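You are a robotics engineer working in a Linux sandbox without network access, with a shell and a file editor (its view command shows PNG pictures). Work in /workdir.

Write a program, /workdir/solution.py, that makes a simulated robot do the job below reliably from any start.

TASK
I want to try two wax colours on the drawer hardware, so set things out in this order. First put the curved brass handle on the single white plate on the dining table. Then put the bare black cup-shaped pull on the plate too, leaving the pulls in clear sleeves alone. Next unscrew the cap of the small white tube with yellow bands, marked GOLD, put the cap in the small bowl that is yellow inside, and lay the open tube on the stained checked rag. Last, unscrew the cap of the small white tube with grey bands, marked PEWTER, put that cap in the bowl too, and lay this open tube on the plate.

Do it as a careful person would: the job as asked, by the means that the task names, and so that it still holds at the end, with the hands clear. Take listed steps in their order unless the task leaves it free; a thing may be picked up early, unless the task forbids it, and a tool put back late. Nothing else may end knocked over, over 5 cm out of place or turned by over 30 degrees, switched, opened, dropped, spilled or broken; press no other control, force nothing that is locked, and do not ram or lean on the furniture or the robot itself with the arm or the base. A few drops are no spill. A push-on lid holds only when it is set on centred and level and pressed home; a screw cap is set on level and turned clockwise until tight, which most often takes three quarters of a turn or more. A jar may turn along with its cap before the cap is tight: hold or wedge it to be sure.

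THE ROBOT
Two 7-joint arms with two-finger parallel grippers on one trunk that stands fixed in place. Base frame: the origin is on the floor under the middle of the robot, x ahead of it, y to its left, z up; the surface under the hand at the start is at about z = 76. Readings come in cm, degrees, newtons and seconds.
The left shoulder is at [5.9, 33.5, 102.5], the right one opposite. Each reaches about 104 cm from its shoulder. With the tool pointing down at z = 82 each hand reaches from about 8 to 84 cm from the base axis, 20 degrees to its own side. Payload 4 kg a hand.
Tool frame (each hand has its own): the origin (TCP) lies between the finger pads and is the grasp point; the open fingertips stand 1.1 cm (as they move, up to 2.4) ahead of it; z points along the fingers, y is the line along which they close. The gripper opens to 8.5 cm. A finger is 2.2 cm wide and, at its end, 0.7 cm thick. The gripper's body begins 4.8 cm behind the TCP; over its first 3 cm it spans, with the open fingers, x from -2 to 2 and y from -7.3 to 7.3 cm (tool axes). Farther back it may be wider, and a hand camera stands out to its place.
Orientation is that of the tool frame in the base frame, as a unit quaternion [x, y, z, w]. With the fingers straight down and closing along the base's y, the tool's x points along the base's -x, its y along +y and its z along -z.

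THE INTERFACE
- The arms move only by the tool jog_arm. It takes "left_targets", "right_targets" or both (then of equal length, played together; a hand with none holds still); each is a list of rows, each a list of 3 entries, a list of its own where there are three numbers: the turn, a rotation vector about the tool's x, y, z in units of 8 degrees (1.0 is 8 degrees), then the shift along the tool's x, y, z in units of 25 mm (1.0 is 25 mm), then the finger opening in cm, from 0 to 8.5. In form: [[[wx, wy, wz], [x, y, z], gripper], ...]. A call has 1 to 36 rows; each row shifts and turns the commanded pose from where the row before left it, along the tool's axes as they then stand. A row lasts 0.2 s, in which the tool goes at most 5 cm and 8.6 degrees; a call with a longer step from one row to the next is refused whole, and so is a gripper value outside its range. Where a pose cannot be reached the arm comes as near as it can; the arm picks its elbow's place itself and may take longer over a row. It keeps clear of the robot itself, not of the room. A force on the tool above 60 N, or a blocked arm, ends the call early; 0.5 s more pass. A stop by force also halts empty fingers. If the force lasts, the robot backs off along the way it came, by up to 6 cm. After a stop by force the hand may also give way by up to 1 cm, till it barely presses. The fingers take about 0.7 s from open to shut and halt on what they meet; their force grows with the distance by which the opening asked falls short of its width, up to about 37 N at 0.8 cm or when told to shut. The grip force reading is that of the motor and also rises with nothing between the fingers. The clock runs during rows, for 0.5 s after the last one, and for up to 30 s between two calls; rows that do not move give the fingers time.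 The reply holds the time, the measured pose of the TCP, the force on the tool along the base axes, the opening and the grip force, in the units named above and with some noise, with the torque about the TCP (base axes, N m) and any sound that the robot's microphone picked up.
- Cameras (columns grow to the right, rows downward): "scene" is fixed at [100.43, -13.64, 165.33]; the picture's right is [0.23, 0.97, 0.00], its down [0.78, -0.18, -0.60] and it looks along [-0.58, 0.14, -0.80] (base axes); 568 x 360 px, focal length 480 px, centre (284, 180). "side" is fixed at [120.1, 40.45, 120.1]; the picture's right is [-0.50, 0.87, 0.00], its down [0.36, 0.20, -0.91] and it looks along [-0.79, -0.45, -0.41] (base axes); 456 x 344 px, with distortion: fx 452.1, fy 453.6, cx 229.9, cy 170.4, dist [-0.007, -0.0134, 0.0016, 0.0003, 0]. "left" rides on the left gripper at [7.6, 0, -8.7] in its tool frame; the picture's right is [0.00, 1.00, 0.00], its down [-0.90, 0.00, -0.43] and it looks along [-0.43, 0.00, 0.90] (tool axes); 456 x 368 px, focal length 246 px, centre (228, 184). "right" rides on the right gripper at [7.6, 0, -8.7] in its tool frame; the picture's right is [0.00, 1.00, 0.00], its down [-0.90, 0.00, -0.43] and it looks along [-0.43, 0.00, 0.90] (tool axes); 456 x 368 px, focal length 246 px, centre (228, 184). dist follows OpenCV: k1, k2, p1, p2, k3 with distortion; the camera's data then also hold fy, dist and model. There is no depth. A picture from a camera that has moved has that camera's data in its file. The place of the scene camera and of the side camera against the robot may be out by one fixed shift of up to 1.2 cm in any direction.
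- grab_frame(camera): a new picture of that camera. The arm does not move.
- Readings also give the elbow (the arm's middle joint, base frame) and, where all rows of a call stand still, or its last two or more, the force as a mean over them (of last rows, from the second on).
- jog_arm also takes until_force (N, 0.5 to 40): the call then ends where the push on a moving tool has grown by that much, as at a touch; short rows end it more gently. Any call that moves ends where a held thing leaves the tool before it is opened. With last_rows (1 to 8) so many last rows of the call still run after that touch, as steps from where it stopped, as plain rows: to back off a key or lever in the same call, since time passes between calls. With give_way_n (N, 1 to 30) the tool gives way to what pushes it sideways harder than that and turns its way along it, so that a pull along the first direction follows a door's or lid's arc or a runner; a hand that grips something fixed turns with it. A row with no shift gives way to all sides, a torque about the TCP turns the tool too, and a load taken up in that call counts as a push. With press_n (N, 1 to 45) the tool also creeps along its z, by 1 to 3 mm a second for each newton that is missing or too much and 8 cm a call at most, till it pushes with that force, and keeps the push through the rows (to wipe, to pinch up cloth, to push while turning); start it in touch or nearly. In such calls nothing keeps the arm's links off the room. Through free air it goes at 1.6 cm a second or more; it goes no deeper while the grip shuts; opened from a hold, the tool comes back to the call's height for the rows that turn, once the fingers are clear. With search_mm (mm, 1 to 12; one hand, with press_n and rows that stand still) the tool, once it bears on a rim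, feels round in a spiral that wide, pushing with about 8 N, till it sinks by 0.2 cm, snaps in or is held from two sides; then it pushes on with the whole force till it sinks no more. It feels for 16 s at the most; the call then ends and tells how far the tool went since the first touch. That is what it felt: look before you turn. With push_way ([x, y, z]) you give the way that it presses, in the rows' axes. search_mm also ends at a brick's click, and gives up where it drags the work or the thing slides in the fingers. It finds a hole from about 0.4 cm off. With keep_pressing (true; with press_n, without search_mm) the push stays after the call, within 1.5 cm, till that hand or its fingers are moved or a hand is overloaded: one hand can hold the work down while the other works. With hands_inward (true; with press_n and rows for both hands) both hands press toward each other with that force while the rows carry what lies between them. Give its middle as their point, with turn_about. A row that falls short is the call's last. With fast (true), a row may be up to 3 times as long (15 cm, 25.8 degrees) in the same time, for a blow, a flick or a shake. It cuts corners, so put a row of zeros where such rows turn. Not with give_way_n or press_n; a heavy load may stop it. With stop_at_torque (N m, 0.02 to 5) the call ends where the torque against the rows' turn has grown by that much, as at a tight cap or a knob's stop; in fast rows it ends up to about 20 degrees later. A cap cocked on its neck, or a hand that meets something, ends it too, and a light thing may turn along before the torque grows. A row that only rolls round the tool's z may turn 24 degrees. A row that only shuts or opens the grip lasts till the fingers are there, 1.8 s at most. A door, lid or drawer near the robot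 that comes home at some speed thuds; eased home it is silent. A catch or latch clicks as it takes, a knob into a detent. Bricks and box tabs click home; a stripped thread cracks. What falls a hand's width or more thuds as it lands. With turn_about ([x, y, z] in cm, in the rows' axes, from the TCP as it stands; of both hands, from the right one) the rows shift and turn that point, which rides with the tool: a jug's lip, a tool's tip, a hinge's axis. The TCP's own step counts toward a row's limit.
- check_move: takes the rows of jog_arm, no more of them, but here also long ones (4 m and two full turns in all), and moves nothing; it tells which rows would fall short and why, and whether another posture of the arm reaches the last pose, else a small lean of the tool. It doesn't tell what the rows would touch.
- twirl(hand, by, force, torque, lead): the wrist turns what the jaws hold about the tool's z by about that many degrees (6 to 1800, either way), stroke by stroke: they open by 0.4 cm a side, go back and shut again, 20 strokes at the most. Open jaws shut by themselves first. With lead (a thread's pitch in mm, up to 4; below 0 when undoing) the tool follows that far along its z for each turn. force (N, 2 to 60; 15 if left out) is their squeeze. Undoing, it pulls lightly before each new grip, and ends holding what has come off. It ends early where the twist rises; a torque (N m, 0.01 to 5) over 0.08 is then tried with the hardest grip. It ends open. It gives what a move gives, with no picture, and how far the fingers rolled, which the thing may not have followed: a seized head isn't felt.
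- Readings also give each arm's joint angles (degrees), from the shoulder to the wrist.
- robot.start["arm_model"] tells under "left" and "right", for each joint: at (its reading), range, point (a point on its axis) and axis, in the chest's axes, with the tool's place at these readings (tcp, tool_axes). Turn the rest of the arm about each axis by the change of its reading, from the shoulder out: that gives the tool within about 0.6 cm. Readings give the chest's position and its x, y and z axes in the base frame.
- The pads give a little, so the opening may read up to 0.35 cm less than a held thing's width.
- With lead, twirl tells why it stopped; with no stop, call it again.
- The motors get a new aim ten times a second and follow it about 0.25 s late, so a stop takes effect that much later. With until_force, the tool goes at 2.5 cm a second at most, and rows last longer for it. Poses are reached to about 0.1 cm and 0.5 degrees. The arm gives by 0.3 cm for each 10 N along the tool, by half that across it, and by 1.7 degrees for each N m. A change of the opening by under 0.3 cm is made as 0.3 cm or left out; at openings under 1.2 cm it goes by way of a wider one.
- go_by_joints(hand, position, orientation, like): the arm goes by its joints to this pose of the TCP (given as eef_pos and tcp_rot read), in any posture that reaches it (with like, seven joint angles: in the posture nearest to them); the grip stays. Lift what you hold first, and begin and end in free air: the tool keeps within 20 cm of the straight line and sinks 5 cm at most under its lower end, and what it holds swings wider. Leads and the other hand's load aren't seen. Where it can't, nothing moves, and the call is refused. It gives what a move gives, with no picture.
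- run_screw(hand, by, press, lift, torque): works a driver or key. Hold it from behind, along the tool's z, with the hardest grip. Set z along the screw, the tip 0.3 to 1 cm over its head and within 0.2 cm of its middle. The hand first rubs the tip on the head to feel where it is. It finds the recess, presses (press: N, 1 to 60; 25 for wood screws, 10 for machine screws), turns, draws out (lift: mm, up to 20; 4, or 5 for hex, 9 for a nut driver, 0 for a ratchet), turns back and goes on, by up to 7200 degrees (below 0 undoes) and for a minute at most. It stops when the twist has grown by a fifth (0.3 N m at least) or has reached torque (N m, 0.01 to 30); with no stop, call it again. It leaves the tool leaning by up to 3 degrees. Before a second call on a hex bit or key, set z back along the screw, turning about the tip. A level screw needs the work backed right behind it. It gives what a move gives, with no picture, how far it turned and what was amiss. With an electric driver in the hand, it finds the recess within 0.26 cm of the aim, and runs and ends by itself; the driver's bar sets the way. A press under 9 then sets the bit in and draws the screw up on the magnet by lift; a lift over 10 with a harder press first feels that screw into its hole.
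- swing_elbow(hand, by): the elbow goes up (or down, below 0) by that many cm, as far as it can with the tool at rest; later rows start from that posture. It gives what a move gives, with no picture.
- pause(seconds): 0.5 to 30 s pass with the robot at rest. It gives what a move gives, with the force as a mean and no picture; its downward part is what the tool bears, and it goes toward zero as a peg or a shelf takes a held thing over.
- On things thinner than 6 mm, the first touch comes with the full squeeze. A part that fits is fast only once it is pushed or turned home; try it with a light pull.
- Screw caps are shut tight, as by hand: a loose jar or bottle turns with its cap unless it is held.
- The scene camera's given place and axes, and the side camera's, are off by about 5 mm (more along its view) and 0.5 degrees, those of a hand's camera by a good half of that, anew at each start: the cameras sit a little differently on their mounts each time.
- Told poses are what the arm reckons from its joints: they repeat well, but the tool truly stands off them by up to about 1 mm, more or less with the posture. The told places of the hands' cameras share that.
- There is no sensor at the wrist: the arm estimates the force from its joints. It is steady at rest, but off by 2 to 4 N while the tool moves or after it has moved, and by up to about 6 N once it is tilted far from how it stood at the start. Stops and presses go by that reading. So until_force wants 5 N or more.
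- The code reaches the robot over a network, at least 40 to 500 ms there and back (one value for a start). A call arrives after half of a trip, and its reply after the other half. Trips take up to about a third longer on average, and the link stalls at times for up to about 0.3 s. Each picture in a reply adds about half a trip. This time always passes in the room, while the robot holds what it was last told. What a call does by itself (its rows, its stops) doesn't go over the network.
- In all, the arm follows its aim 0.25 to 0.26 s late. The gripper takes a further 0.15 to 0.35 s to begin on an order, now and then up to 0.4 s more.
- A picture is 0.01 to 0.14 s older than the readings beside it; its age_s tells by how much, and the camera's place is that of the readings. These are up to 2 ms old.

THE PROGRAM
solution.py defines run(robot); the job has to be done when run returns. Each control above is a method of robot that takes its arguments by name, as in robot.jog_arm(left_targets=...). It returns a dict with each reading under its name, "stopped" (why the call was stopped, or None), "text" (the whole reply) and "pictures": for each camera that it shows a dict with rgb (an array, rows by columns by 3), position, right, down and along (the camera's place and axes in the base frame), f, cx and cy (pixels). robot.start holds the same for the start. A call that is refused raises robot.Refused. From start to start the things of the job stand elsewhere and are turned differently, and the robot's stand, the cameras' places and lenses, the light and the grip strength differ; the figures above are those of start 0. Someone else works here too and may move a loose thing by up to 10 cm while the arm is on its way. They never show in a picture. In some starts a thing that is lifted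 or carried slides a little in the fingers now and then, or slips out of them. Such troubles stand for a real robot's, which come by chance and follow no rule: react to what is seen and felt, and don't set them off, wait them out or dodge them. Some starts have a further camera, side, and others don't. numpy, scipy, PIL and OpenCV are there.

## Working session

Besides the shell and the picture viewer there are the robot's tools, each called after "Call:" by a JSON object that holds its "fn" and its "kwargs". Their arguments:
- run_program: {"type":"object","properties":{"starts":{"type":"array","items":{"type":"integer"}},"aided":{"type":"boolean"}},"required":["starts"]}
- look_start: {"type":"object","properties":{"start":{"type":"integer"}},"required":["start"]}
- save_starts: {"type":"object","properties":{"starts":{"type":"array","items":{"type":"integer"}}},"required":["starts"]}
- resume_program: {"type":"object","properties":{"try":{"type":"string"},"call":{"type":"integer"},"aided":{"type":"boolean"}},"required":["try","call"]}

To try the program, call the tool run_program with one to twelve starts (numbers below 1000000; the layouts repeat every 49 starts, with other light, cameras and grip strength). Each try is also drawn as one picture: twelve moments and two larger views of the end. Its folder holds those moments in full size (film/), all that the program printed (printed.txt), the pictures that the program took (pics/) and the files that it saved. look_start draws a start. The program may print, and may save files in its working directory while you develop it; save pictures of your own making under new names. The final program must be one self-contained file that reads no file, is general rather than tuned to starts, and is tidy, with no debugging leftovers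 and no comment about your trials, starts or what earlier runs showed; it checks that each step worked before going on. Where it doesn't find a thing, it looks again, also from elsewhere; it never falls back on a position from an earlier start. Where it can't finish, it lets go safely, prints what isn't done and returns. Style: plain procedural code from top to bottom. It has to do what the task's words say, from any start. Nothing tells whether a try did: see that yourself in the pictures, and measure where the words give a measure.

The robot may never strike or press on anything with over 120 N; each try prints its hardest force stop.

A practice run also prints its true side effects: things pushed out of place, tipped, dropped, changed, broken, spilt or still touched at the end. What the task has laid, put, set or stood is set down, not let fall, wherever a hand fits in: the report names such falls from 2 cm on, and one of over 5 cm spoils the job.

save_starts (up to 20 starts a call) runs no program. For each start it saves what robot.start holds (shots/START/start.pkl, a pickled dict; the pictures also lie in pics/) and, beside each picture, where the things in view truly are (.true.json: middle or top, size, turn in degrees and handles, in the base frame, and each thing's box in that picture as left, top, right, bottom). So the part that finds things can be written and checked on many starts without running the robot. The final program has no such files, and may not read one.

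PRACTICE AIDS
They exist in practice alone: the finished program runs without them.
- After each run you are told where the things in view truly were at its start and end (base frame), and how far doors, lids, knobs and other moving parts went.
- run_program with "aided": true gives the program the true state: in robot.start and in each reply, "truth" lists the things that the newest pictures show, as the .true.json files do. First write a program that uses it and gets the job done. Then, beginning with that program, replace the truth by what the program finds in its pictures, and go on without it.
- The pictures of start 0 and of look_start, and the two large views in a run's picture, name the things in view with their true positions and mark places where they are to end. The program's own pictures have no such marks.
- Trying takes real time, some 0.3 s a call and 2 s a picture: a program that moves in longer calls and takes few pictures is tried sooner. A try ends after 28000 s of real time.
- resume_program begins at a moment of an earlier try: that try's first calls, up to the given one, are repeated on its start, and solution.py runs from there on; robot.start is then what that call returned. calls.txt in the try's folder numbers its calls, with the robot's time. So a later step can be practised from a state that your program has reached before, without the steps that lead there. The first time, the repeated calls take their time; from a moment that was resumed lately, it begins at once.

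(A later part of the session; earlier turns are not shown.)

```bash
cd /workdir/dev; cat p1_motion.py p2_vision.py p3_task.py > ../solution.py; cd ..; awk 'length>120' solution.py; python -m py_compile solution.py; wc solution.py; cat dev/p1_motion.py
```

```text
  929  5467 42482 solution.py
"""Sets out a handle, a cup pull and two opened wax tubes. Units: cm, degrees, newtons."""
import itertools

import cv2
import numpy as np
from scipy import ndimage
from scipy.spatial.transform import Rotation

TABLE = 76.0
CARRY = TABLE + 8.5  # TCP height at which the fingers clear everything on the table
OVERLOOK = 13  # from this far above the table, a hand that holds something sees the whole plate past it
UP = np.array([0.0, 0.0, 1.0])

SIDE = {"left": 1, "right": -1}
OTHER = {"left": "right", "right": "left"}
SHOULDER = {hand: np.array([5.9, 33.5 * side, 102.5]) for hand, side in SIDE.items()}
PARK = {hand: np.array([42.0, 36.0 * side, 102.0]) for hand, side in SIDE.items()}
UPPER_ARM, FOREARM, WRIST = 42.1, 31.4, 30.95
OPEN = 8.5

state = {}


# ---------------------------------------------------------------- geometry

def wrap(angle):
    return (angle + 180) % 360 - 180


def heading(angle):
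    return np.array([np.cos(np.radians(angle)), np.sin(np.radians(angle)), 0.0])


def bearing(vector):
    return np.degrees(np.arctan2(vector[1], vector[0]))


def level(point, z):
    return np.array([point[0], point[1], z], float)


def apart(a, b):
    return np.hypot(a[0] - b[0], a[1] - b[1])


def turn(vector):
    return Rotation.from_rotvec(vector, degrees=True).as_matrix()


def orientation(yaw, lean=(0, 0, 0)):
    """Tool axes with the camera looking toward yaw and the fingers leaning from plumb by the vector lean."""
    return turn(np.cross(lean, UP)) @ turn(yaw * UP) @ np.diag([-1.0, 1.0, -1.0])


def yaw_and_lean(axes):
    lean = np.degrees(np.arccos(np.clip(-axes[2, 2], -1, 1))) * heading(bearing(axes[:, 2]))
    return bearing(-turn(np.cross(UP, lean)) @ axes[:, 0]), lean


def fingertip(gap):
    """How far the fingertips stand ahead of the TCP."""
    return np.interp(gap, [2.0, 4.0, 6.0, 7.5, 8.5], [2.38, 2.22, 1.88, 1.47, 1.07])


def lowest_tcp(axes, opening, floor):
    """The TCP height at which the fingers just clear the floor all the way while they shut."""
    gaps = np.linspace(1.0, opening, 8)
    x, y, z = np.abs(axes[2])
    return floor + np.max(1.1 * x + (gaps / 2 + 0.7) * y + fingertip(gaps) * z)


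def posture(hand, point, axes):
    """With the elbow up: the arm's stretch and bearing, the wrist's bend, and its roll from the stop."""
    span = point - WRIST * axes[:, 2] - SHOULDER[hand]
    stretch = np.linalg.norm(span)
    corner = (stretch ** 2 + FOREARM ** 2 - UPPER_ARM ** 2) / (2 * stretch * FOREARM)
    slope = np.arcsin(span[2] / stretch) - np.arccos(np.clip(corner, -1, 1))
    forearm = heading(bearing(span)) * np.cos(slope) + UP * np.sin(slope)
    hinge = np.cross(forearm, axes[:, 2]) @ axes
    roll = SIDE[hand] * np.degrees(np.arctan2(-hinge[0], hinge[1])) % 360
    return stretch, bearing(span), np.degrees(np.arccos(forearm @ axes[:, 2])), roll


def reachable(hand, point, axes):
    stretch, _, bend, roll = posture(hand, point, axes)
    return 26 < stretch < 72.3 and 15 < bend < 112 and 18 < roll < 342


# ---------------------------------------------------------------- moving

def reading(hand, name):
    return state["reply"][f"{hand}_{name}"]


def pose(hand):
    return np.array(reading(hand, "eef_pos"), float), Rotation.from_quat(reading(hand, "tcp_rot")).as_matrix()


def wrist_roll(hand):
    return 180 - reading(hand, "joint angles")[6]


def roll_needed(hand, point, axes):
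    return abs(posture(hand, point, axes)[3] - wrist_roll(hand))


def jog(hand, steps, opening=None, **stops):
    """Plays (turn, shift) steps in tool axes, easing the fingers to opening. Returns why it stopped, or None."""
    before = state["opening"][hand]
    state["opening"][hand] = before if opening is None else opening
    gaps = np.linspace(before, state["opening"][hand], len(steps) + 1)[1:]
    rows = [[[float(v) / 8 for v in spin], [float(v) / 2.5 for v in shift], float(gap)]
            for (spin, shift), gap in zip(steps, gaps)]
    for first in range(0, len(rows), 36):
        state["reply"] = state["robot"].jog_arm(**{f"{hand}_targets": rows[first:first + 36]}, **stops)
        if state["reply"]["stopped"]:
            break
    return state["reply"]["stopped"]


def grip(hand, opening):
    state["opening"][hand] = opening
    jog(hand, [((0, 0, 0), (0, 0, 0))] * 3)
    return reading(hand, "finger_gap")


def holds(hand):
    return reading(hand, "finger_gap") > max(0.25, state["opening"][hand] + 0.07) and reading(hand, "grip_force") > 0.7


def move(hand, point, axes=None, step=3.5, **options):
    """Goes in a straight line, turning the way round that keeps the wrist off its stop."""
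    here, now = pose(hand)
    axes = now if axes is None else axes
    yaw0, lean0 = yaw_and_lean(now)
    yaw1, lean1 = yaw_and_lean(axes)
    _, arm1, _, roll1 = posture(hand, point, axes)
    expected = arm1 - posture(hand, here, now)[1] + SIDE[hand] * (roll1 - wrist_roll(hand))
    swing = wrap(yaw1 - yaw0)
    if abs(swing) > 3:
        swing = expected + wrap(swing - expected)
    count = int(max(np.linalg.norm(point - here) / step, (abs(swing) + np.linalg.norm(lean1 - lean0)) / 8.3)) + 1
    steps = []
    for part in np.arange(1, count + 1) / count:
        then = orientation(yaw0 + part * swing, lean0 + part * (lean1 - lean0))
        steps.append((Rotation.from_matrix(now.T @ then).as_rotvec(degrees=True), now.T @ (point - here) / count))
        now = then
    stopped = jog(hand, steps, **options)
    if stopped and "left the tool" in stopped:
        return move(hand, point, axes, step, **options)
    return stopped


def roll_hand(hand, angle, ahead=0.0):
    count = int(abs(angle) / (8.5 if ahead else 20)) + 1
    return jog(hand, [((0, 0, angle / count), (0, 0, ahead / count))] * count)


def rise(hand, z=CARRY):
    here, _ = pose(hand)
    if here[2] < z - 0.3:
        move(hand, level(here, z), step=2.0)


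def go_elbow_up(hand, point, axes):
    _, arm, bend, roll = posture(hand, point, axes)
    try:
        state["reply"] = state["robot"].go_by_joints(
            hand=hand, position=point.tolist(), orientation=Rotation.from_matrix(axes).as_quat().tolist(),
            like=[float(angle) for angle in (-SIDE[hand] * arm, 20, 0, 160 - bend, 0, bend, 180 - roll)])
    except state["robot"].Refused:
        state["reply"] = state["robot"].swing_elbow(hand=hand, by=20)


def untwist(hand):
    """Brings an arm that is twisted at the shoulder into the plain elbow-up posture."""
    if abs(reading(hand, "joint angles")[2]) >= 80:
        rise(hand, PARK[hand][2])
        go_elbow_up(hand, *pose(hand))


def park(hand, y=0.0):
    """Sends the hand to its own side, at least as far as y. With a load it stays low and goes no farther."""
    point = PARK[hand].copy()
    point[1:] = (y, CARRY) if holds(hand) else (SIDE[hand] * max(SIDE[hand] * y, abs(point[1])), point[2])
    rise(hand)
    move(hand, point, orientation(bearing(point - SHOULDER[hand]) + SIDE[hand] * np.clip(wrist_roll(hand), 40, 320)))


def travel(hand, point, axes):
    """Goes through free air, first sending the other hand out of the way."""
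    if SIDE[hand] * (point[1] - pose(OTHER[hand])[0][1]) < 26:
        park(OTHER[hand], point[1] - SIDE[hand] * 32)
    rise(hand)
    for attempt in range(3):
        if attempt:
            rise(hand, CARRY + 7)
            go_elbow_up(hand, level(point, max(point[2], CARRY + 7)), axes)
        move(hand, point, axes)
        here, now = pose(hand)
        if np.linalg.norm(here - point) < 1.0 and np.trace(now.T @ axes) > 2.99:
            return
    raise RuntimeError(f"the {hand} hand cannot get to {np.round(point)}")


def stance(hand, spot, yaws, offsets):
    """The most upright axes, facing one of yaws, with which the hand can have spot at each offset in its tool frame."""
    outward = heading(bearing(spot - SHOULDER[hand]))
    for lean in sorted(range(-24, 45, 4), key=abs):
        options = [orientation(yaw, lean * outward) for yaw in yaws]
        options = [axes for axes in options if all(reachable(hand, spot - axes @ offset, axes) for offset in offsets)]
        if options:
            return min(options, key=lambda axes: roll_needed(hand, spot - axes @ offsets[0], axes))
    raise RuntimeError(f"the {hand} hand cannot reach {np.round(spot)}")
```

```bash
cd /workdir; cat dev/p2_vision.py
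```

```text
# ---------------------------------------------------------------- seeing

def chain(*discs):
    return np.concatenate([np.linspace(a, b, 8) for a, b in zip(discs, discs[1:])])


def mirrored(discs):
    return np.concatenate([discs, np.multiply(discs, (1, -1, 1, 1))])


def shell(roll):
    """A quarter of a hollow ellipsoid, rolled about its length by this angle, with its bulge toward x."""
    a, b = (grid.ravel() for grid in np.meshgrid(np.linspace(-1.57, 1.57, 33), np.linspace(0, 1.57, 12)))
    x, y, z = turn([0, roll, 0]) @ [3.4 * np.cos(a) * np.cos(b), 4.5 * np.sin(a), 2.25 * np.cos(a) * np.sin(b)]
    return np.stack([np.sign(x.mean()) * (x - (x.min() + x.max()) / 2), y, z - z.min(), np.full_like(x, 0.33)], 1)


TUBES = ("gold", "pewter")
HANDLE = mirrored(chain(*[(x, y, 0.55, 0.58) for x, y in
                          ((0, 0), (-0.08, 1.5), (-0.38, 3.0), (-0.93, 4.4), (-1.88, 5.05), (-3.25, 5.05))]))
BODY = (-3.6, 0, 0.3, 0.3), (-3.6, 1.1, 0.3, 0.3), (-3.1, 0.65, 0.4, 0.72), (1.9, 0, 1.0, 0.97)
# The ways in which each thing can look: a colour map, a shape made of discs (x, y, height, radius), the width of the
# bands compared along its outline, and the least contrast between them and share of them in view that count as seen.
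TUBE = [("white", mirrored(chain(*BODY, (3.0, 0, 1.1, 0.65), (3.75, 0, 1.2, 0.78))), 0.8, 0.52, 0.85),
        ("white", mirrored(chain(*BODY, (3.0, 0, 1.1, 0.4), (3.5, 0, 1.2, 0.4))), 0.8, 0.55, 0.85)]
LOOKS = {
    "handle": [("brass", HANDLE, 0.9, 0.4, 0.85)],
    "pull": [(colour, shell(roll), 1.2, least, 0.85)
             for colour, least in (("neutral", 0.53), ("dull", 0.57), ("black", 0.55), ("dark", 0.3))
             for roll in (0, -90, 159)],
    "gold": TUBE,
    "pewter": TUBE,
    "cap": [("pale", np.array([(0, 0, 0.8, 0.85)]), 0.7, 0.55, 0.95)],
    "plate": [("light", np.array([(0, 0, 1.9, 8.5)]), 1.3, 0.35, 0.4)],
    "bowl": [("yellow", np.array([(0, 0, 4.5, 5.5)]), 2.5, 0.5, 0.35)],
    "rag": [("pale", chain((-5.5, 0, 0.4, 4.2), (5.5, 0, 0.4, 4.2)), 4.0, 0.45, 0.4)],
}
FOOTPRINT = [(-3.2, 0, 1.2), (-1.4, 0, 1.2), (0, 0.9, 0.9), (0, -0.9, 0.9), (2.6, 0, 0.9)]  # held tube and fingers
WORK_X = (26.0, 91.0)  # from the table's near edge to the end of the arms' reach
MIDDLE = np.array([48.0, -9.0, TABLE])  # both hands reach here with ease
SWEEP = [level((x, y), TABLE) for x in range(32, 85, 13) for y in range(-54, 21, 24) if x - y < 110]


def ramp(value, zero, one):
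    return np.clip((value - zero) / (one - zero), 0, 1)


def sample(image, picture, points):
    """The image's values where the picture shows these points, NaN outside it."""
    rays = points - picture["position"]
    depth = np.maximum(rays @ picture["along"], 0.01) / picture["f"]
    rows = picture["cy"] - 0.5 + rays @ picture["down"] / depth
    columns = picture["cx"] - 0.5 + rays @ picture["right"] / depth
    return ndimage.map_coordinates(image, [rows, columns], order=1, cval=np.nan)


def from_tool(picture, points):
    return picture["tcp"] + points @ picture["axes"].T


def behind_fingers(picture, points):
    eye = (picture["position"] - picture["tcp"]) @ picture["axes"]
    rays = (points - picture["position"]) @ picture["axes"]
    hit = eye + rays * ((1.1 - eye[0]) / np.minimum(rays[..., :1], -0.001))
    beside = np.abs(hit[..., 1]) > 0.75 * picture["gap"] / 2 - 0.1
    return (hit[..., 2] < fingertip(picture["gap"]) + 0.3) & (beside | (hit[..., 2] < -3.4) | (picture["gap"] < 7))


def camera_offset(picture):
    """How far the camera sits from its told place, from the bright edges of the open finger pads."""
    sides = [((1.1, y, z), (0, out, 0)) for y, out in ((4.38, -0.07), (5.01, 0.07)) for z in np.linspace(-2.25, 0.9, 8)]
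    ends = [((1.1, y, z), (0, 0, out)) for z, out in ((-2.45, -0.07), (1.1, 0.1)) for y in np.linspace(4.5, 4.9, 5)]
    edges, outward = np.moveaxis(np.concatenate([np.array(sides + ends) * (1, side, 1) for side in (1, -1)]), 1, 0)
    offset = np.zeros(3)
    for step, count in ((0.1, 10), (0.025, 4)):
        offsets = offset + step * np.array(list(itertools.product(range(-count, count + 1), repeat=3)))
        inside, outside = (sample(picture["grey"], picture, from_tool(picture, points - offsets[:, None]))
                           for points in (edges - outward, edges + outward))
        contrast = np.clip(inside - outside, 0, None).mean(1)
        offset = offsets[np.argmax(contrast)]
    return offset if contrast.max() > 15 else np.zeros(3)


def white_balance(picture):
    """The gains that take the camera's colour cast out, from the bluish grey inner faces of the open fingers."""
    faces = np.array(list(itertools.product(np.linspace(-0.6, 0.6, 7), (-4.38, 4.38), np.linspace(-2, 0.6, 12))))
    seen = [sample(channel, picture, from_tool(picture, faces)) for channel in cv2.split(np.float32(picture["rgb"]))]
    gains = np.divide((0.94, 1.0, 1.03), np.median(seen, 1) + 1)
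    return gains / gains.min()


def develop(camera, picture):
    """Adds maps of how well each pixel has the colour of each kind of thing, and the pose of the camera's hand."""
    balanced = np.float32(np.minimum(picture["rgb"] * state["gains"].get(camera, 1.0), 255))
    red, green, blue = cv2.split(cv2.GaussianBlur(balanced, (0, 0), 0.7))
    low, high, peak = np.percentile(green, [25, 95, 99.7])
    white = ramp((green - low) / (max(peak, 160) - low), 0.3, 0.55)
    yellowness = (green - blue) / np.sqrt(green + 10)
    redness = cv2.GaussianBlur(np.log((red + 10) / ((green + blue) / 2 + 10)), (0, 0), 1.0)
    brass = ramp(yellowness, 1.7, 2.8)
    dark = ramp(green / max(high, 1), 0.48, 0.36) * (1 - brass)
    teal = ramp((green - red) / (green + 40), 0.12, 0.2)
    neutral = ramp(redness, 0.13, 0.0) * (1 - teal)
    wood = ramp(redness, 0.03, 0.09) * (1 - brass) * (1 - white)
    wood_tone = (cv2.GaussianBlur(green * wood, (0, 0), 30) + 0.04) / (cv2.GaussianBlur(wood, (0, 0), 30) + 0.001)
    picture = dict(picture, grey=green, yellowness=yellowness, warmth=(red - blue) / np.sqrt(green + 10),
                   white=white, pale=white * (1 - brass), light=np.maximum(white, brass), china=1 - dark - brass,
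                   brass=brass, yellow=ramp(yellowness, 4.0, 5.5), teal=teal, wood=wood, dark=dark,
                   neutral=neutral, dull=neutral * (1 - white), black=neutral * ramp(green / wood_tone, 1.6, 1.1))
    if camera in SIDE:
        tcp, axes = pose(camera)
        picture.update(position=picture["position"] + axes @ state["offset"].get(camera, np.zeros(3)),
                       tcp=tcp, axes=axes, gap=reading(camera, "finger_gap"))
    return picture


def table_grid(centre, half, z, scale):
    steps = np.arange(-round(half * scale), round(half * scale) + 1) / scale
    return level(centre, z) + np.stack(np.meshgrid(steps, steps, [0.0], indexing="ij"), -1)[:, :, 0]


def top_view(picture, colour, points):
    hidden = "tcp" in picture and behind_fingers(picture, points)
    return np.where(hidden, np.nan, sample(picture[colour], picture, points))


def extent(look):
    discs, band = look[1:3]
    return np.max(np.hypot(discs[:, 0], discs[:, 1]) + discs[:, 3]) + band + 0.3


def outline(look, picture, centre, angle, scale):
    """Masks of the bands just inside and outside the outline that the thing, lying there, has in a top view."""
    discs, band = look[1:3]
    eye = picture["position"] - level(centre, TABLE)
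    zoom = (eye[2] - discs[:, 2].mean()) / (eye[2] - discs[:, 2:3])
    middles = eye + (discs[:, :3] @ turn(angle * UP).T - eye) * zoom
    half = round(extent(look) * scale)
    mask = np.zeros((6 * half + 3,) * 2, np.uint8)
    for (x, y, _), radius in zip((48 * (middles * scale + half) + 16).astype(int).tolist(),
                                 (48 * discs[:, 3] * zoom[:, 0] * scale - 8).astype(int).tolist()):
        cv2.circle(mask, (y, x), radius, 255, -1, shift=4)
    mask = cv2.resize(mask, (2 * half + 1,) * 2, interpolation=cv2.INTER_AREA)
    brush = cv2.getStructuringElement(cv2.MORPH_ELLIPSE, (2 * round(band * scale) + 1,) * 2)
    return np.float32(mask - cv2.erode(mask, brush)), np.float32(cv2.dilate(mask, brush) - mask)


def match(look, picture, centre, half, scale, angles):
    """For each point of a grid round centre: how well the thing's outline fits there at best, and at which angle."""
    colour, discs = look[:2]
    points = table_grid(centre, half + extent(look), TABLE + discs[:, 2].mean(), scale)
    view = np.float32(np.nan_to_num(top_view(picture, colour, points), nan=0.5))
    masks = [outline(look, picture, centre, angle, scale) for angle in angles]
    kernels = [inner / inner.sum() - outer / outer.sum() for inner, outer in masks]
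    scores = [cv2.matchTemplate(view, kernel, cv2.TM_CCORR) for kernel in kernels]
    edge = round(extent(look) * scale)
    return np.max(scores, 0), points[edge:-edge, edge:-edge], angles[np.argmax(scores, 0)]


def weakest_side(look, picture, point, angle):
    """The contrast along the worst half of a fitted outline, and the share of the outline that is in view."""
    points = table_grid(point, extent(look), point[2], 8)
    view = top_view(picture, look[0], points)
    inner, outer = outline(look, picture, point, angle, 8)
    shown = np.isfinite(view) & (inner + outer > 0)
    halves = [shown & ((points - points[inner > 0].mean(0)) @ heading(side) > 0) for side in range(0, 360, 30)]
    contrasts = [np.average(view[half], weights=inner[half]) - np.average(view[half], weights=outer[half])
                 for half in halves if min(inner[half].sum() / inner.sum(), outer[half].sum() / outer.sum()) > 0.2]
    return min(contrasts, default=0.0), outer[shown].sum() / outer.sum()


def sightings(look, picture, centre, half):
    """The fits (contrast, share in view, place, angle) of a thing's outline within half of centre, best first."""
    turns = len(look[1]) > 1
    all_round = np.arange(0, 360 if turns else 1, 12)
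    scores, points, _ = match(look, picture, centre, half, 2.5, all_round)
    peaks = (scores == ndimage.maximum_filter(scores, 15)) & (scores > 0.25)
    found = []
    for point in points[peaks][np.argsort(-scores[peaks])][:10]:
        angles = all_round
        for window, scale in ((1.6, 5), (0.6, 10)):
            fit = match(look, picture, point, window, scale, angles)
            _, point, angle = (part[np.unravel_index(np.argmax(fit[0]), fit[0].shape)] for part in fit)
            angles = np.unique(angle + turns * np.arange(-8, 9, 2))
        found.append((*weakest_side(look, picture, point, angle), level(point, TABLE), angle))
    return sorted(found, key=lambda sighting: -sighting[0] * sighting[1])


def bands(picture, colour, centre, angle):
    """How far a tube's bands stand out from its body in the given colour."""
    own = table_grid((0, 0), 3.6, 0, 10)[:-8, 29:44]
    own[..., 2] = np.interp(own[..., 0], [-3.9, 2.5], [0.35, 1.8])
    return np.ptp(np.nanpercentile(sample(picture[colour], picture, centre + own @ turn(angle * UP).T), [50, 99]))


def typical(picture, colour, centre, half):
    return np.nanmedian(sample(picture[colour], picture, table_grid(centre, half, TABLE + 1.2, 4)))


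def known_at(name, centre, within=2.5):
    return name in state["places"] and apart(state["places"][name][0], centre) < within


def by_the_rag(point):
    centre, angle = locate("rag")
    return min(apart(point, centre + along * heading(angle)) for along in (-5.5, 0, 5.5)) < 7.5


def genuine(name, colour, picture, centre, angle):
    """Tells a thing from others that have a like outline."""
    if name in TUBES:
        warmth = bands(picture, "warmth", centre, angle)
        if warmth > 1.4:
            return name == "gold" and bands(picture, "yellowness", centre, angle) > 0.6 * warmth
        return name == ("gold" if known_at("gold", centre) else "pewter")  # glare can wash yellow bands out
    if name == "pull":
        on_white = known_at("plate", centre, 8.5) or known_at("rag", centre, 5)
        return colour != ("neutral" if on_white else "dark") and typical(picture, "grey", centre, 1.0) < 145
    if name == "plate":
        return typical(picture, "yellow", centre, 3.0) < 0.1
    if name == "rag":
        return typical(picture, "teal", centre, 3.0) < 0.1 and apart(centre, locate("plate")[0]) > 11
    if name == "cap":
        return 1.3 < area(picture, "white", centre, 2.2, 0.8) < 4.0 and not known_at("plate", centre, 8.5)
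    return True


def see(name, picture, near, half=12):
    """Returns and remembers the place and angle at which the picture shows the thing, or None."""
    for colour, looks in itertools.groupby(LOOKS[name], key=lambda look: look[0]):
        fits = []
        for look in looks:
            least_contrast, least_shown = look[3:]
            for contrast, shown, centre, angle in sightings(look, picture, near, half):
                clear = contrast > least_contrast and shown > least_shown and (shown > 0.7 or known_at(name, centre))
                if clear and WORK_X[0] < centre[0] < WORK_X[1] and genuine(name, colour, picture, centre, angle):
                    fits.append((contrast * shown, centre, angle))
        if fits:
            state["places"][name] = max(fits, key=lambda fit: fit[0])[1:]
            return state["places"][name]


def area(picture, colour, centre, radius, height):
    """How many square cm of a colour lie within radius of centre."""
    points = table_grid(centre, radius, TABLE + height, 10)
    return np.nansum(top_view(picture, colour, points[apart(points.T, centre).T < radius])) / 100


def changed_area(before, after, centre):
    """How many square cm round centre differ between two pictures by more than a soft shadow."""
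    points = table_grid(centre, 2.5, TABLE + 1.0, 10)
    change = np.nan_to_num(np.log((top_view(after, "grey", points) + 10) / (top_view(before, "grey", points) + 10)))
    return np.sum(np.abs(change - ndimage.gaussian_filter(change, 6)) > 0.1) / 100


def clear_spot(picture, colour, centre, half, yaw):
    """The TCP place near centre where a held tube and the fingers have most room on ground of this colour."""
    points = table_grid(centre, half + 6, TABLE + 0.5, 5)
    free = ndimage.gaussian_filter(np.nan_to_num(top_view(picture, colour, points)), 1.0) > 0.5
    free = ndimage.binary_opening(np.pad(free[1:-1, 1:-1], 1), iterations=3)
    room = (ndimage.distance_transform_edt(free) - ndimage.distance_transform_edt(~free)) / 5
    margins = [ndimage.shift(room, 5 * (turn(yaw * UP) @ (x, y, 0))[:2], order=1, cval=-5) - radius
               for x, y, radius in FOOTPRINT]
    merit = np.minimum(np.min(margins, 0), half ** 2 / 30) - (apart(points.T, centre).T / half) ** 2 / 2
    return level(points[np.unravel_index(np.argmax(merit), merit.shape)], TABLE)


def tube_tip(picture):
    """The end of the tube in the left hand, and its width there. Where it does not stand out: as it was grasped."""
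    own = table_grid((4.6, 0), 2.5, 1.25, 25)
    grey = sample(picture["grey"], picture, from_tool(picture, own))
    labels, _ = ndimage.label(ndimage.binary_opening(grey > np.percentile(grey, [40, 99]).mean(), iterations=3))
    tube = np.isin(labels, labels[:8, 40:61]) & (labels > 0)
    length = np.flatnonzero(tube.any(1)).max(initial=0)
    tip, width = (3.65, 0, 1.25), 1.5
    if 12 < length < 110 and not tube[:, [0, -1]].any():
        end = tube[length - 12:length + 1]
        tip, width = (0.91 * own[length, 0, 0], own[:13][end][:, 1].mean(), 1.25), end.sum(1).max() / 25
    return from_tool(picture, tip), width


def photo(camera):
    return develop(camera, state["robot"].grab_frame(camera=camera)["pictures"][camera])


def look_at(hand, spot, height, yaws):
    """Takes a picture that shows spot clear of the fingers, with the TCP about height above it."""
    offset = np.array([6.1 - 0.17 * height, 0, height])
    axes = stance(hand, spot, yaws, [offset])
    if not holds(hand):
        state["opening"][hand] = OPEN
    travel(hand, spot - axes @ offset, axes)
    return photo(hand)


def search(name):
    """Looks all over the table, first where the thing was last seen and where the scene camera hints at it."""
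    fits = sightings(LOOKS[name][0], photo("scene"), MIDDLE, 55)[:2]
    hints = [(centre, 8 - 6 * contrast) for contrast, _, centre, _ in fits] + [(MIDDLE, 20)]
    if name in state["places"]:
        hints.append((state["places"][name][0], -8))
    spots = sorted(SWEEP, key=lambda spot: min(apart(spot, hint) + doubt for hint, doubt in hints))
    for height, yaws in ((26, (0, 30, -30, 180)), (20, (90, -90))):
        for spot in spots:
            hand = max(SIDE, key=lambda hand: SIDE[hand] * spot[1] - 40 * holds(hand))
            place = see(name, look_at(hand, spot, height, yaws), spot, 30)
            if place:
                return place
    raise RuntimeError(f"the {name} is nowhere to be seen")


def locate(name):
    for picture in state["first_pictures"]:
        if name not in state["places"]:
            see(name, picture, picture["tcp"], 35)
    return state["places"].get(name) or search(name)
```

```bash
cd /workdir; cat dev/p3_task.py
```

```text
# ---------------------------------------------------------------- picking up and setting down

# Where a thing can be pinched: (place in its own frame, direction of its length there, cost).
HOLDS = {
    "handle": [((0, 0), 90, 0), ((-0.38, 3.0), 107, 6), ((-0.38, -3.0), 73, 6), ((-1.0, 4.45), 132, 14),
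               ((-1.0, -4.45), 48, 14), ((-2.6, 5.05), 172, 12), ((-2.6, -5.05), 8, 12)],
    "pull": [((0, 0), 90, 0)],
    "gold": [((0.8, 0), 0, 0)],
    "pewter": [((0.8, 0), 0, 0)],
    "cap": [((0, 0), 0, 0), ((0, 0), 90, 0)],
}
OPENING = {"handle": 3.0, "pull": 5.6, "gold": 4.2, "pewter": 4.2, "cap": 3.6}
SHUT = {"handle": 0.0, "pull": 0.0, "gold": 1.85, "pewter": 1.85, "cap": 0.0}


def plan_grasps(name, place, hands, flips=(0, 180)):
    """The reachable grasps (hand, TCP, axes) of a thing lying at place, best first."""
    centre, angle = place
    found = []
    for hand, (spot, along, cost), flip in itertools.product(hands, HOLDS[name], flips):
        target = centre + turn(angle * UP) @ level(spot, 0)
        yaw = angle + along + flip
        for pitch, bank in itertools.product(range(-32, 33, 4), range(-16, 17, 4)):
            axes = orientation(yaw, pitch * heading(yaw) + bank * heading(yaw + 90))
            z = lowest_tcp(axes, OPENING[name], centre[2] + 0.1)
            point = level(target, centre[2] + 0.6) + axes[:, 2] * (z - centre[2] - 0.6) / axes[2, 2]
            if reachable(hand, point, axes) and reachable(hand, point - 7 * axes[:, 2], axes):
                effort = cost + abs(pitch) + 2 * abs(bank) + bank ** 2 / 6 + roll_needed(hand, point, axes) / 60
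                found.append((effort + posture(hand, point, axes)[0] / 10, hand, point, axes))
    return [grasp[1:] for grasp in sorted(found, key=lambda grasp: grasp[0])]


def carried_to(grasp, place, goal):
    """The TCP and axes that bring a thing, grasped where it lay at place, to goal."""
    spin = turn((goal[1] - place[1]) * UP)
    return goal[0] + spin @ (grasp[1] - place[0]), spin @ grasp[2]


def pinch(hand, opening):
    """Shuts the fingers. Where the thing jams aslant and lifts the hand, they ease off to let the hand sink back."""
    point = pose(hand)[0]
    gap = grip(hand, opening)
    if gap > 1.3 and pose(hand)[0][2] > point[2] + 0.4:
        grip(hand, gap + 0.6)
        move(hand, point, step=0.3, until_force=8)
        grip(hand, opening)


def hold_lightly(hand, width):
    """Grips a tube of about this width with a force too small to press wax out of it."""
    opening = width - 0.22
    for attempt in range(6):
        grip(hand, width + 0.5)
        gap = grip(hand, max(opening, 0))
        force = reading(hand, "grip_force")
        if force < 3.8:
            opening = min(opening - 0.04, gap - 0.2)
        elif force > 8.5 and attempt < 3:
            opening += 0.04
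        else:
            return


def pick_up(name, usable):
    """Hovers over a thing, looks again, and lifts it with the first of usable(place). Returns grasp and place."""
    place, misses = locate(name), 0
    for _ in range(14):
        if not usable(place):
            raise RuntimeError(f"the {name} is out of reach")
        hand, point, axes = usable(place)[0]
        state["opening"][hand] = OPEN
        travel(hand, point - 7 * axes[:, 2], axes)
        seen = see(name, photo(hand), place[0]) or search(name)
        lined_up = apart(seen[0], place[0]) < 2.0 and abs(wrap(2 * (seen[1] - place[1]))) < 50
        place = seen
        if name == "pull" and misses % 2:  # if it lies hollow side up, one finger has to go into the hollow
            place = place[0] + 1.3 * heading(place[1]), place[1]
        grasps = [grasp for grasp in usable(place) if grasp[0] == hand and grasp[2][:, 0] @ axes[:, 0] > 0.8]
        if not lined_up or not grasps:
            continue
        _, point, axes = grasps[0]
        if by_the_rag(point) and misses < 4:
            point = point + 0.6 * UP  # keeps the cloth out of the pinch
        state["opening"][hand] = OPENING[name]
        travel(hand, point - 7 * axes[:, 2], axes)
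        move(hand, point - 3.5 * axes[:, 2], axes, step=1.0)
        if move(hand, point, axes, step=0.5, until_force=8):
            move(hand, pose(hand)[0] + 0.2 * UP)
        if pose(hand)[0][2] < point[2] + 0.6 + 0.4 * misses:
            if state["strokes"].get(name, 0) >= 3:
                hold_lightly(hand, 2.5)
            else:
                pinch(hand, SHUT[name])
        grasp = hand, pose(hand)[0], axes
        move(hand, point - 6.5 * axes[:, 2], axes, step=1.5)
        if holds(hand):
            return grasp, place
        misses += 1
    raise RuntimeError(f"could not pick up the {name}")


def carry_to(hand, name, yaws):
    """Carries a load over the plate, bowl or rag, following it if it has been moved. Returns the picture from there."""
    for _ in range(4):
        centre = locate(name)[0]
        picture = look_at(hand, centre, OVERLOOK, yaws())
        if not see(name, picture, centre):
            search(name)
        elif apart(locate(name)[0], centre) < 2.0:
            return picture
    raise RuntimeError(f"could not get over the {name}")


def set_down(hand, point, axes, wider=1.2, slide=(0, 0, 0)):
    """Lowers the held thing till it touches or is at point, lets go and rises. Returns whether it was still held."""
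    travel(hand, level(point, CARRY), axes)
    touched = move(hand, point + 3.0 * UP, axes, step=0.5, until_force=10)
    held = holds(hand)
    if held:
        touched = touched or move(hand, point, axes, step=0.3, until_force=5)
        if touched and pose(hand)[0][2] > point[2] + 1.2:  # an early touch may be only the force reading's error
            touched = move(hand, point, axes, step=0.3, until_force=7)
        if touched:
            move(hand, pose(hand)[0] + 0.12 * UP)
        opening = reading(hand, "finger_gap") + wider
        if np.any(slide):
            move(hand, pose(hand)[0] + slide, step=0.2, opening=opening)
        grip(hand, opening)
        move(hand, pose(hand)[0] - 3 * axes[:, 2], step=1.0)
    rise(hand)
    return held


def put_aside(hand, yaws):
    """Sets what the hand holds on bare table, where both hands reach it. Returns the spot."""
    picture = look_at(hand, MIDDLE, OVERLOOK, yaws)
    yaw = yaw_and_lean(picture["axes"])[0]
    spot = clear_spot(picture, "wood", MIDDLE, 7, yaw)
    axes = stance(hand, spot, [yaw], [(0, 0, 2.45), (0, 0, 8.5)])
    set_down(hand, spot - 2.45 * axes[:, 2], axes, 1.5)
    return spot


def let_go():
    """Parts the hands if they are together, and sets down whatever they hold."""
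    if np.linalg.norm(pose("left")[0] - pose("right")[0]) < 8:
        hand = "right" if holds("left") else "left"
        grip(hand, 4.0)
        move(hand, pose(hand)[0] - 8 * pose(hand)[1][:, 2], step=1.5)
    for hand in SIDE:
        if holds(hand):
            put_aside(hand, (200, 170, 230))


# ---------------------------------------------------------------- the handle and the pull

def plate_pose(name, grasp, place, plate, side):
    """The TCP and axes that set a thing on the plate, on the given side of its middle and bulging outward."""
    if name == "handle":
        return carried_to(grasp, place, (level(plate + 6.35 * heading(side), TABLE + 1.85), side))
    edge = level(plate + 4.9 * heading(side), TABLE + 0.4)
    point, axes = carried_to(grasp, place, (edge, side))
    lean = np.interp(reading(grasp[0], "finger_gap"), [0.7, 1.05], [35, 25])
    tip = turn(np.cross((lean - yaw_and_lean(axes)[1] @ heading(side)) * heading(side), UP))
    return edge + tip @ (point - edge), tip @ axes


def put_on_plate(name, sides):
    """Sets the thing on the plate, on the first of sides that the hand can reach. Returns that side."""
    def placing(grasp, place):
        for side in sides:
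            point, axes = plate_pose(name, grasp, place, locate("plate")[0], side)
            if reachable(grasp[0], point, axes) and reachable(grasp[0], level(point, CARRY), axes):
                return side, point, axes

    def usable(place):
        return list(itertools.islice((grasp for grasp in plan_grasps(name, place, SIDE) if placing(grasp, place)), 40))

    colour = {"handle": "brass", "pull": "dark"}[name]
    for _ in range(5):
        grasp, place = pick_up(name, usable)
        hand, plan = grasp[0], placing(grasp, place)
        yaw = yaw_and_lean((plan or grasp)[2])[0]
        yaws = (yaw, yaw + 25, yaw - 25)
        carry_to(hand, "plate", lambda: yaws)
        plan = placing(grasp, place)
        if not plan:
            state["places"][name] = put_aside(hand, yaws), place[1]
            search(name)
            continue
        side, point, axes = plan
        release = (0.9,) if name == "handle" else (3.3, -1.4 * heading(side) + 0.4 * UP)
        if set_down(hand, point, axes, *release):
            picture = look_at(hand, locate("plate")[0], 17, yaws)
            plate = see("plate", picture, locate("plate")[0]) or locate("plate")
            if area(picture, colour, plate[0], 8.0, 1.9) > 6:
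                return side
        search(name)
    raise RuntimeError(f"could not put the {name} on the plate")


# ---------------------------------------------------------------- the tubes

HOLDING = orientation(80, -33 * heading(80))  # the left hand, holding a tube out with its cap raised
TURNING = orientation(-100, 50 * heading(80)) @ turn([0, 0, 90])  # the right hand, in line with that tube
OUT = -TURNING[:, 2]
STROKE = 230


def take_tube(name):
    """Takes a tube in the left hand, cap toward the camera. If it lies too far off, the right hand fetches it first."""
    def usable(place):
        upright = [grasp for grasp in plan_grasps(name, place, ["left"], [180]) if grasp[2][2, 2] < -0.997]
        return upright + plan_grasps(name, place, ["right"])

    for _ in range(4):
        (hand, _, axes), place = pick_up(name, usable)
        if hand == "left":
            return
        skew = yaw_and_lean(axes)[0] - place[1]
        spot = put_aside(hand, [skew + angle for angle in (20, -10, 50)])
        state["places"][name] = spot, yaw_and_lean(pose(hand)[1])[0] - skew
    raise RuntimeError(f"could not bring the {name} tube into reach")


def work_spot(name):
    """A place for the two hands to meet, over bare table."""
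    radii = {"plate": 8.5, "bowl": 8.0, "rag": 10.0, "gold": 3.0, "pewter": 3.0}
    things = [(locate(other)[0], radius) for other, radius in radii.items() if other != name]
    spots = [level(MIDDLE + (x, y, 0), CARRY) for x in range(-4, 7, 2) for y in range(-7, 10, 2)]
    return max(spots, key=lambda spot: min(8.0, *(apart(spot, c) - r for c, r in things)) - apart(spot, MIDDLE) / 10)


def grip_cap():
    """Shuts the right hand on the cap, feeling by the width whether it is too deep or short of it."""
    for _ in range(4):
        gap = grip("right", 0)
        if 1.3 < gap < 1.62:
            return True
        if not holds("left"):
            break
        grip("right", 3.6)
        roll_hand("right", 0, 0.5 if gap < 1.3 else -0.35)
    return False


def turn_flat():
    """While the right hand has the cap, turns the tube by a quarter, so that the left pads bear on its flat faces."""
    grip("left", 4.0)
    roll_hand("right", 90)
    move("left", pose("right")[0] - 5.45 * OUT - 1.0 * HOLDING[:, 2], HOLDING, step=1.0)
    grip("left", 0)
    return holds("left")


def draw_cap():
    """Pulls gently at the cap. Returns whether cap and tube have parted; if not, the left hand grips as before."""
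    start = pose("right")[0]
    move("right", start + 2.0 * OUT, step=0.2, until_force=7)
    if holds("left") and (pose("right")[0] - start) @ OUT > 1.0:
        move("right", start + 2.0 * OUT + 2.0 * heading(-100))
        if tube_tip(photo("left"))[1] < 1.25 or holds("right"):
            return True
    for hand in SIDE:
        if not holds(hand):
            grip(hand, 4.0)
    move("right", start, step=0.5, until_force=8)
    grip("left", 0)
    return not holds("left")


def unscrew(name):
    """Works the cap off the tube in the left hand, stroke by stroke. Returns whether it came off."""
    travel("left", work_spot(name) + 3 * heading(80), HOLDING)
    if not holds("left"):
        return False
    tip, width = tube_tip(photo("left"))
    state["places"]["cap"] = level(tip, TABLE), 0
    if width < 1.25 and state["strokes"][name] >= 2:
        return True
    state["opening"]["right"] = 4.0
    move("right", tip + 14 * OUT, TURNING)
    move("right", tip + 4.0 * OUT, TURNING)
    move("right", tip + 1.35 * OUT, TURNING, step=0.5, until_force=8)
    if not (grip_cap() and turn_flat()):
        return False
    for back in (90,) + (STROKE,) * 6:
        grip("right", 3.0)
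        roll_hand("right", back)
        if not grip_cap():
            return False
        state["strokes"][name] += 1
        nearly_off = state["strokes"][name] >= 3
        if nearly_off:
            hold_lightly("left", reading("left", "finger_gap"))
        roll_hand("right", -STROKE, -0.12)
        if nearly_off and draw_cap():
            return True
        if not holds("left"):
            return False
    raise RuntimeError(f"the cap of the {name} tube does not come off")


def open_tube(name):
    work_spot(name)
    for _ in range(5):
        take_tube(name)
        if unscrew(name):
            move("left", pose("left")[0] + 6 * heading(80))
            return
        let_go()
        search(name)
    raise RuntimeError(f"could not open the {name} tube")


def put_cap_in_bowl(count):
    """Sets the cap beside those in the bowl, which is then to hold count caps."""
    for _ in range(4):
        yaws = [bearing(locate("bowl")[0] - SHOULDER["right"]) - 120]
        if holds("right"):
            carry_to("right", "bowl", lambda: yaws)
            spot = locate("bowl")[0] + 2.6 * (1.5 - count) * heading(yaws[0])
            axes = stance("right", spot, yaws, [(0, 0, 2.9), (0, 0, 8.5)])
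            set_down("right", spot - 2.9 * axes[:, 2], axes, 0.9)
        picture = look_at("right", locate("bowl")[0], OVERLOOK, yaws)
        bowl = see("bowl", picture, locate("bowl")[0]) or locate("bowl")
        if area(picture, "pale", bowl[0], 3.2, 1.6) > 1.7 * count - 0.8:
            return
        search("cap")
        pick_up("cap", lambda place: plan_grasps("cap", place, ["right"]))
    raise RuntimeError("could not put the cap in the bowl")


def lay_tube(name, where, direction):
    """Lays the open tube on the rag or the plate, along direction()."""
    for _ in range(4):
        if not holds("left"):
            search(name)
            take_tube(name)
        before = carry_to("left", where, lambda: (direction(), direction() + 180))
        yaw, spot = yaw_and_lean(before["axes"])[0], locate(where)[0]
        if where == "plate":
            spot = clear_spot(before, "china", spot - 0.5 * heading(yaw), 3, yaw)
        depth = {"plate": 3.05, "rag": 3.2}[where]
        axes = stance("left", spot, [yaw], [(0, 0, depth), (0, 0, 8.5)]) @ turn([0, -7, 0])
        if set_down("left", spot + depth * UP, axes):
            state["places"][name] = spot, yaw + 180
            after = look_at("left", locate(where)[0], OVERLOOK, [yaw])
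            centre = (see(where, after, spot) or locate(where))[0]
            if changed_area(before, after, spot) > 5 and apart(spot, centre) < 6:
                return
    raise RuntimeError(f"could not lay the {name} tube on the {where}")


# ---------------------------------------------------------------- the job

def run(robot):
    state.update(robot=robot, reply=robot.start, places={}, offset={}, gains={},
                 opening={hand: OPEN for hand in SIDE}, strokes={name: 0 for name in TUBES})
    to_do = ["handle on the plate", "pull on the plate", "GOLD cap in the bowl", "open GOLD tube on the rag",
             "PEWTER cap in the bowl", "open PEWTER tube on the plate"]
    try:
        for hand in SIDE:
            state["offset"][hand] = camera_offset(develop(hand, robot.start["pictures"][hand]))
            state["gains"][hand] = white_balance(develop(hand, robot.start["pictures"][hand]))
        state["first_pictures"] = [develop(hand, robot.start["pictures"][hand]) for hand in SIDE]
        for hand in SIDE:
            untwist(hand)
        locate("plate")
        locate("rag")

        side = put_on_plate("handle", sorted(range(-180, 180, 10), key=abs))
        to_do.pop(0)
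        put_on_plate("pull", [side + 180 + angle for angle in (0, 8, -8, 16, -16)])
        to_do.pop(0)

        open_tube("gold")
        put_cap_in_bowl(1)
        to_do.pop(0)
        lay_tube("gold", "rag", lambda: locate("rag")[1])
        to_do.pop(0)

        open_tube("pewter")
        put_cap_in_bowl(2)
        to_do.pop(0)
        lay_tube("pewter", "plate", lambda: side + 90)
        to_do.pop(0)
    except (RuntimeError, robot.Refused) as trouble:
        print(f"Stopped: {trouble}. Not done: {', '.join(to_do)}.")
    try:
        let_go()
        for hand in SIDE:
            park(hand)
    except (RuntimeError, robot.Refused) as trouble:
        print(f"The hands are not clear: {trouble}.")
```

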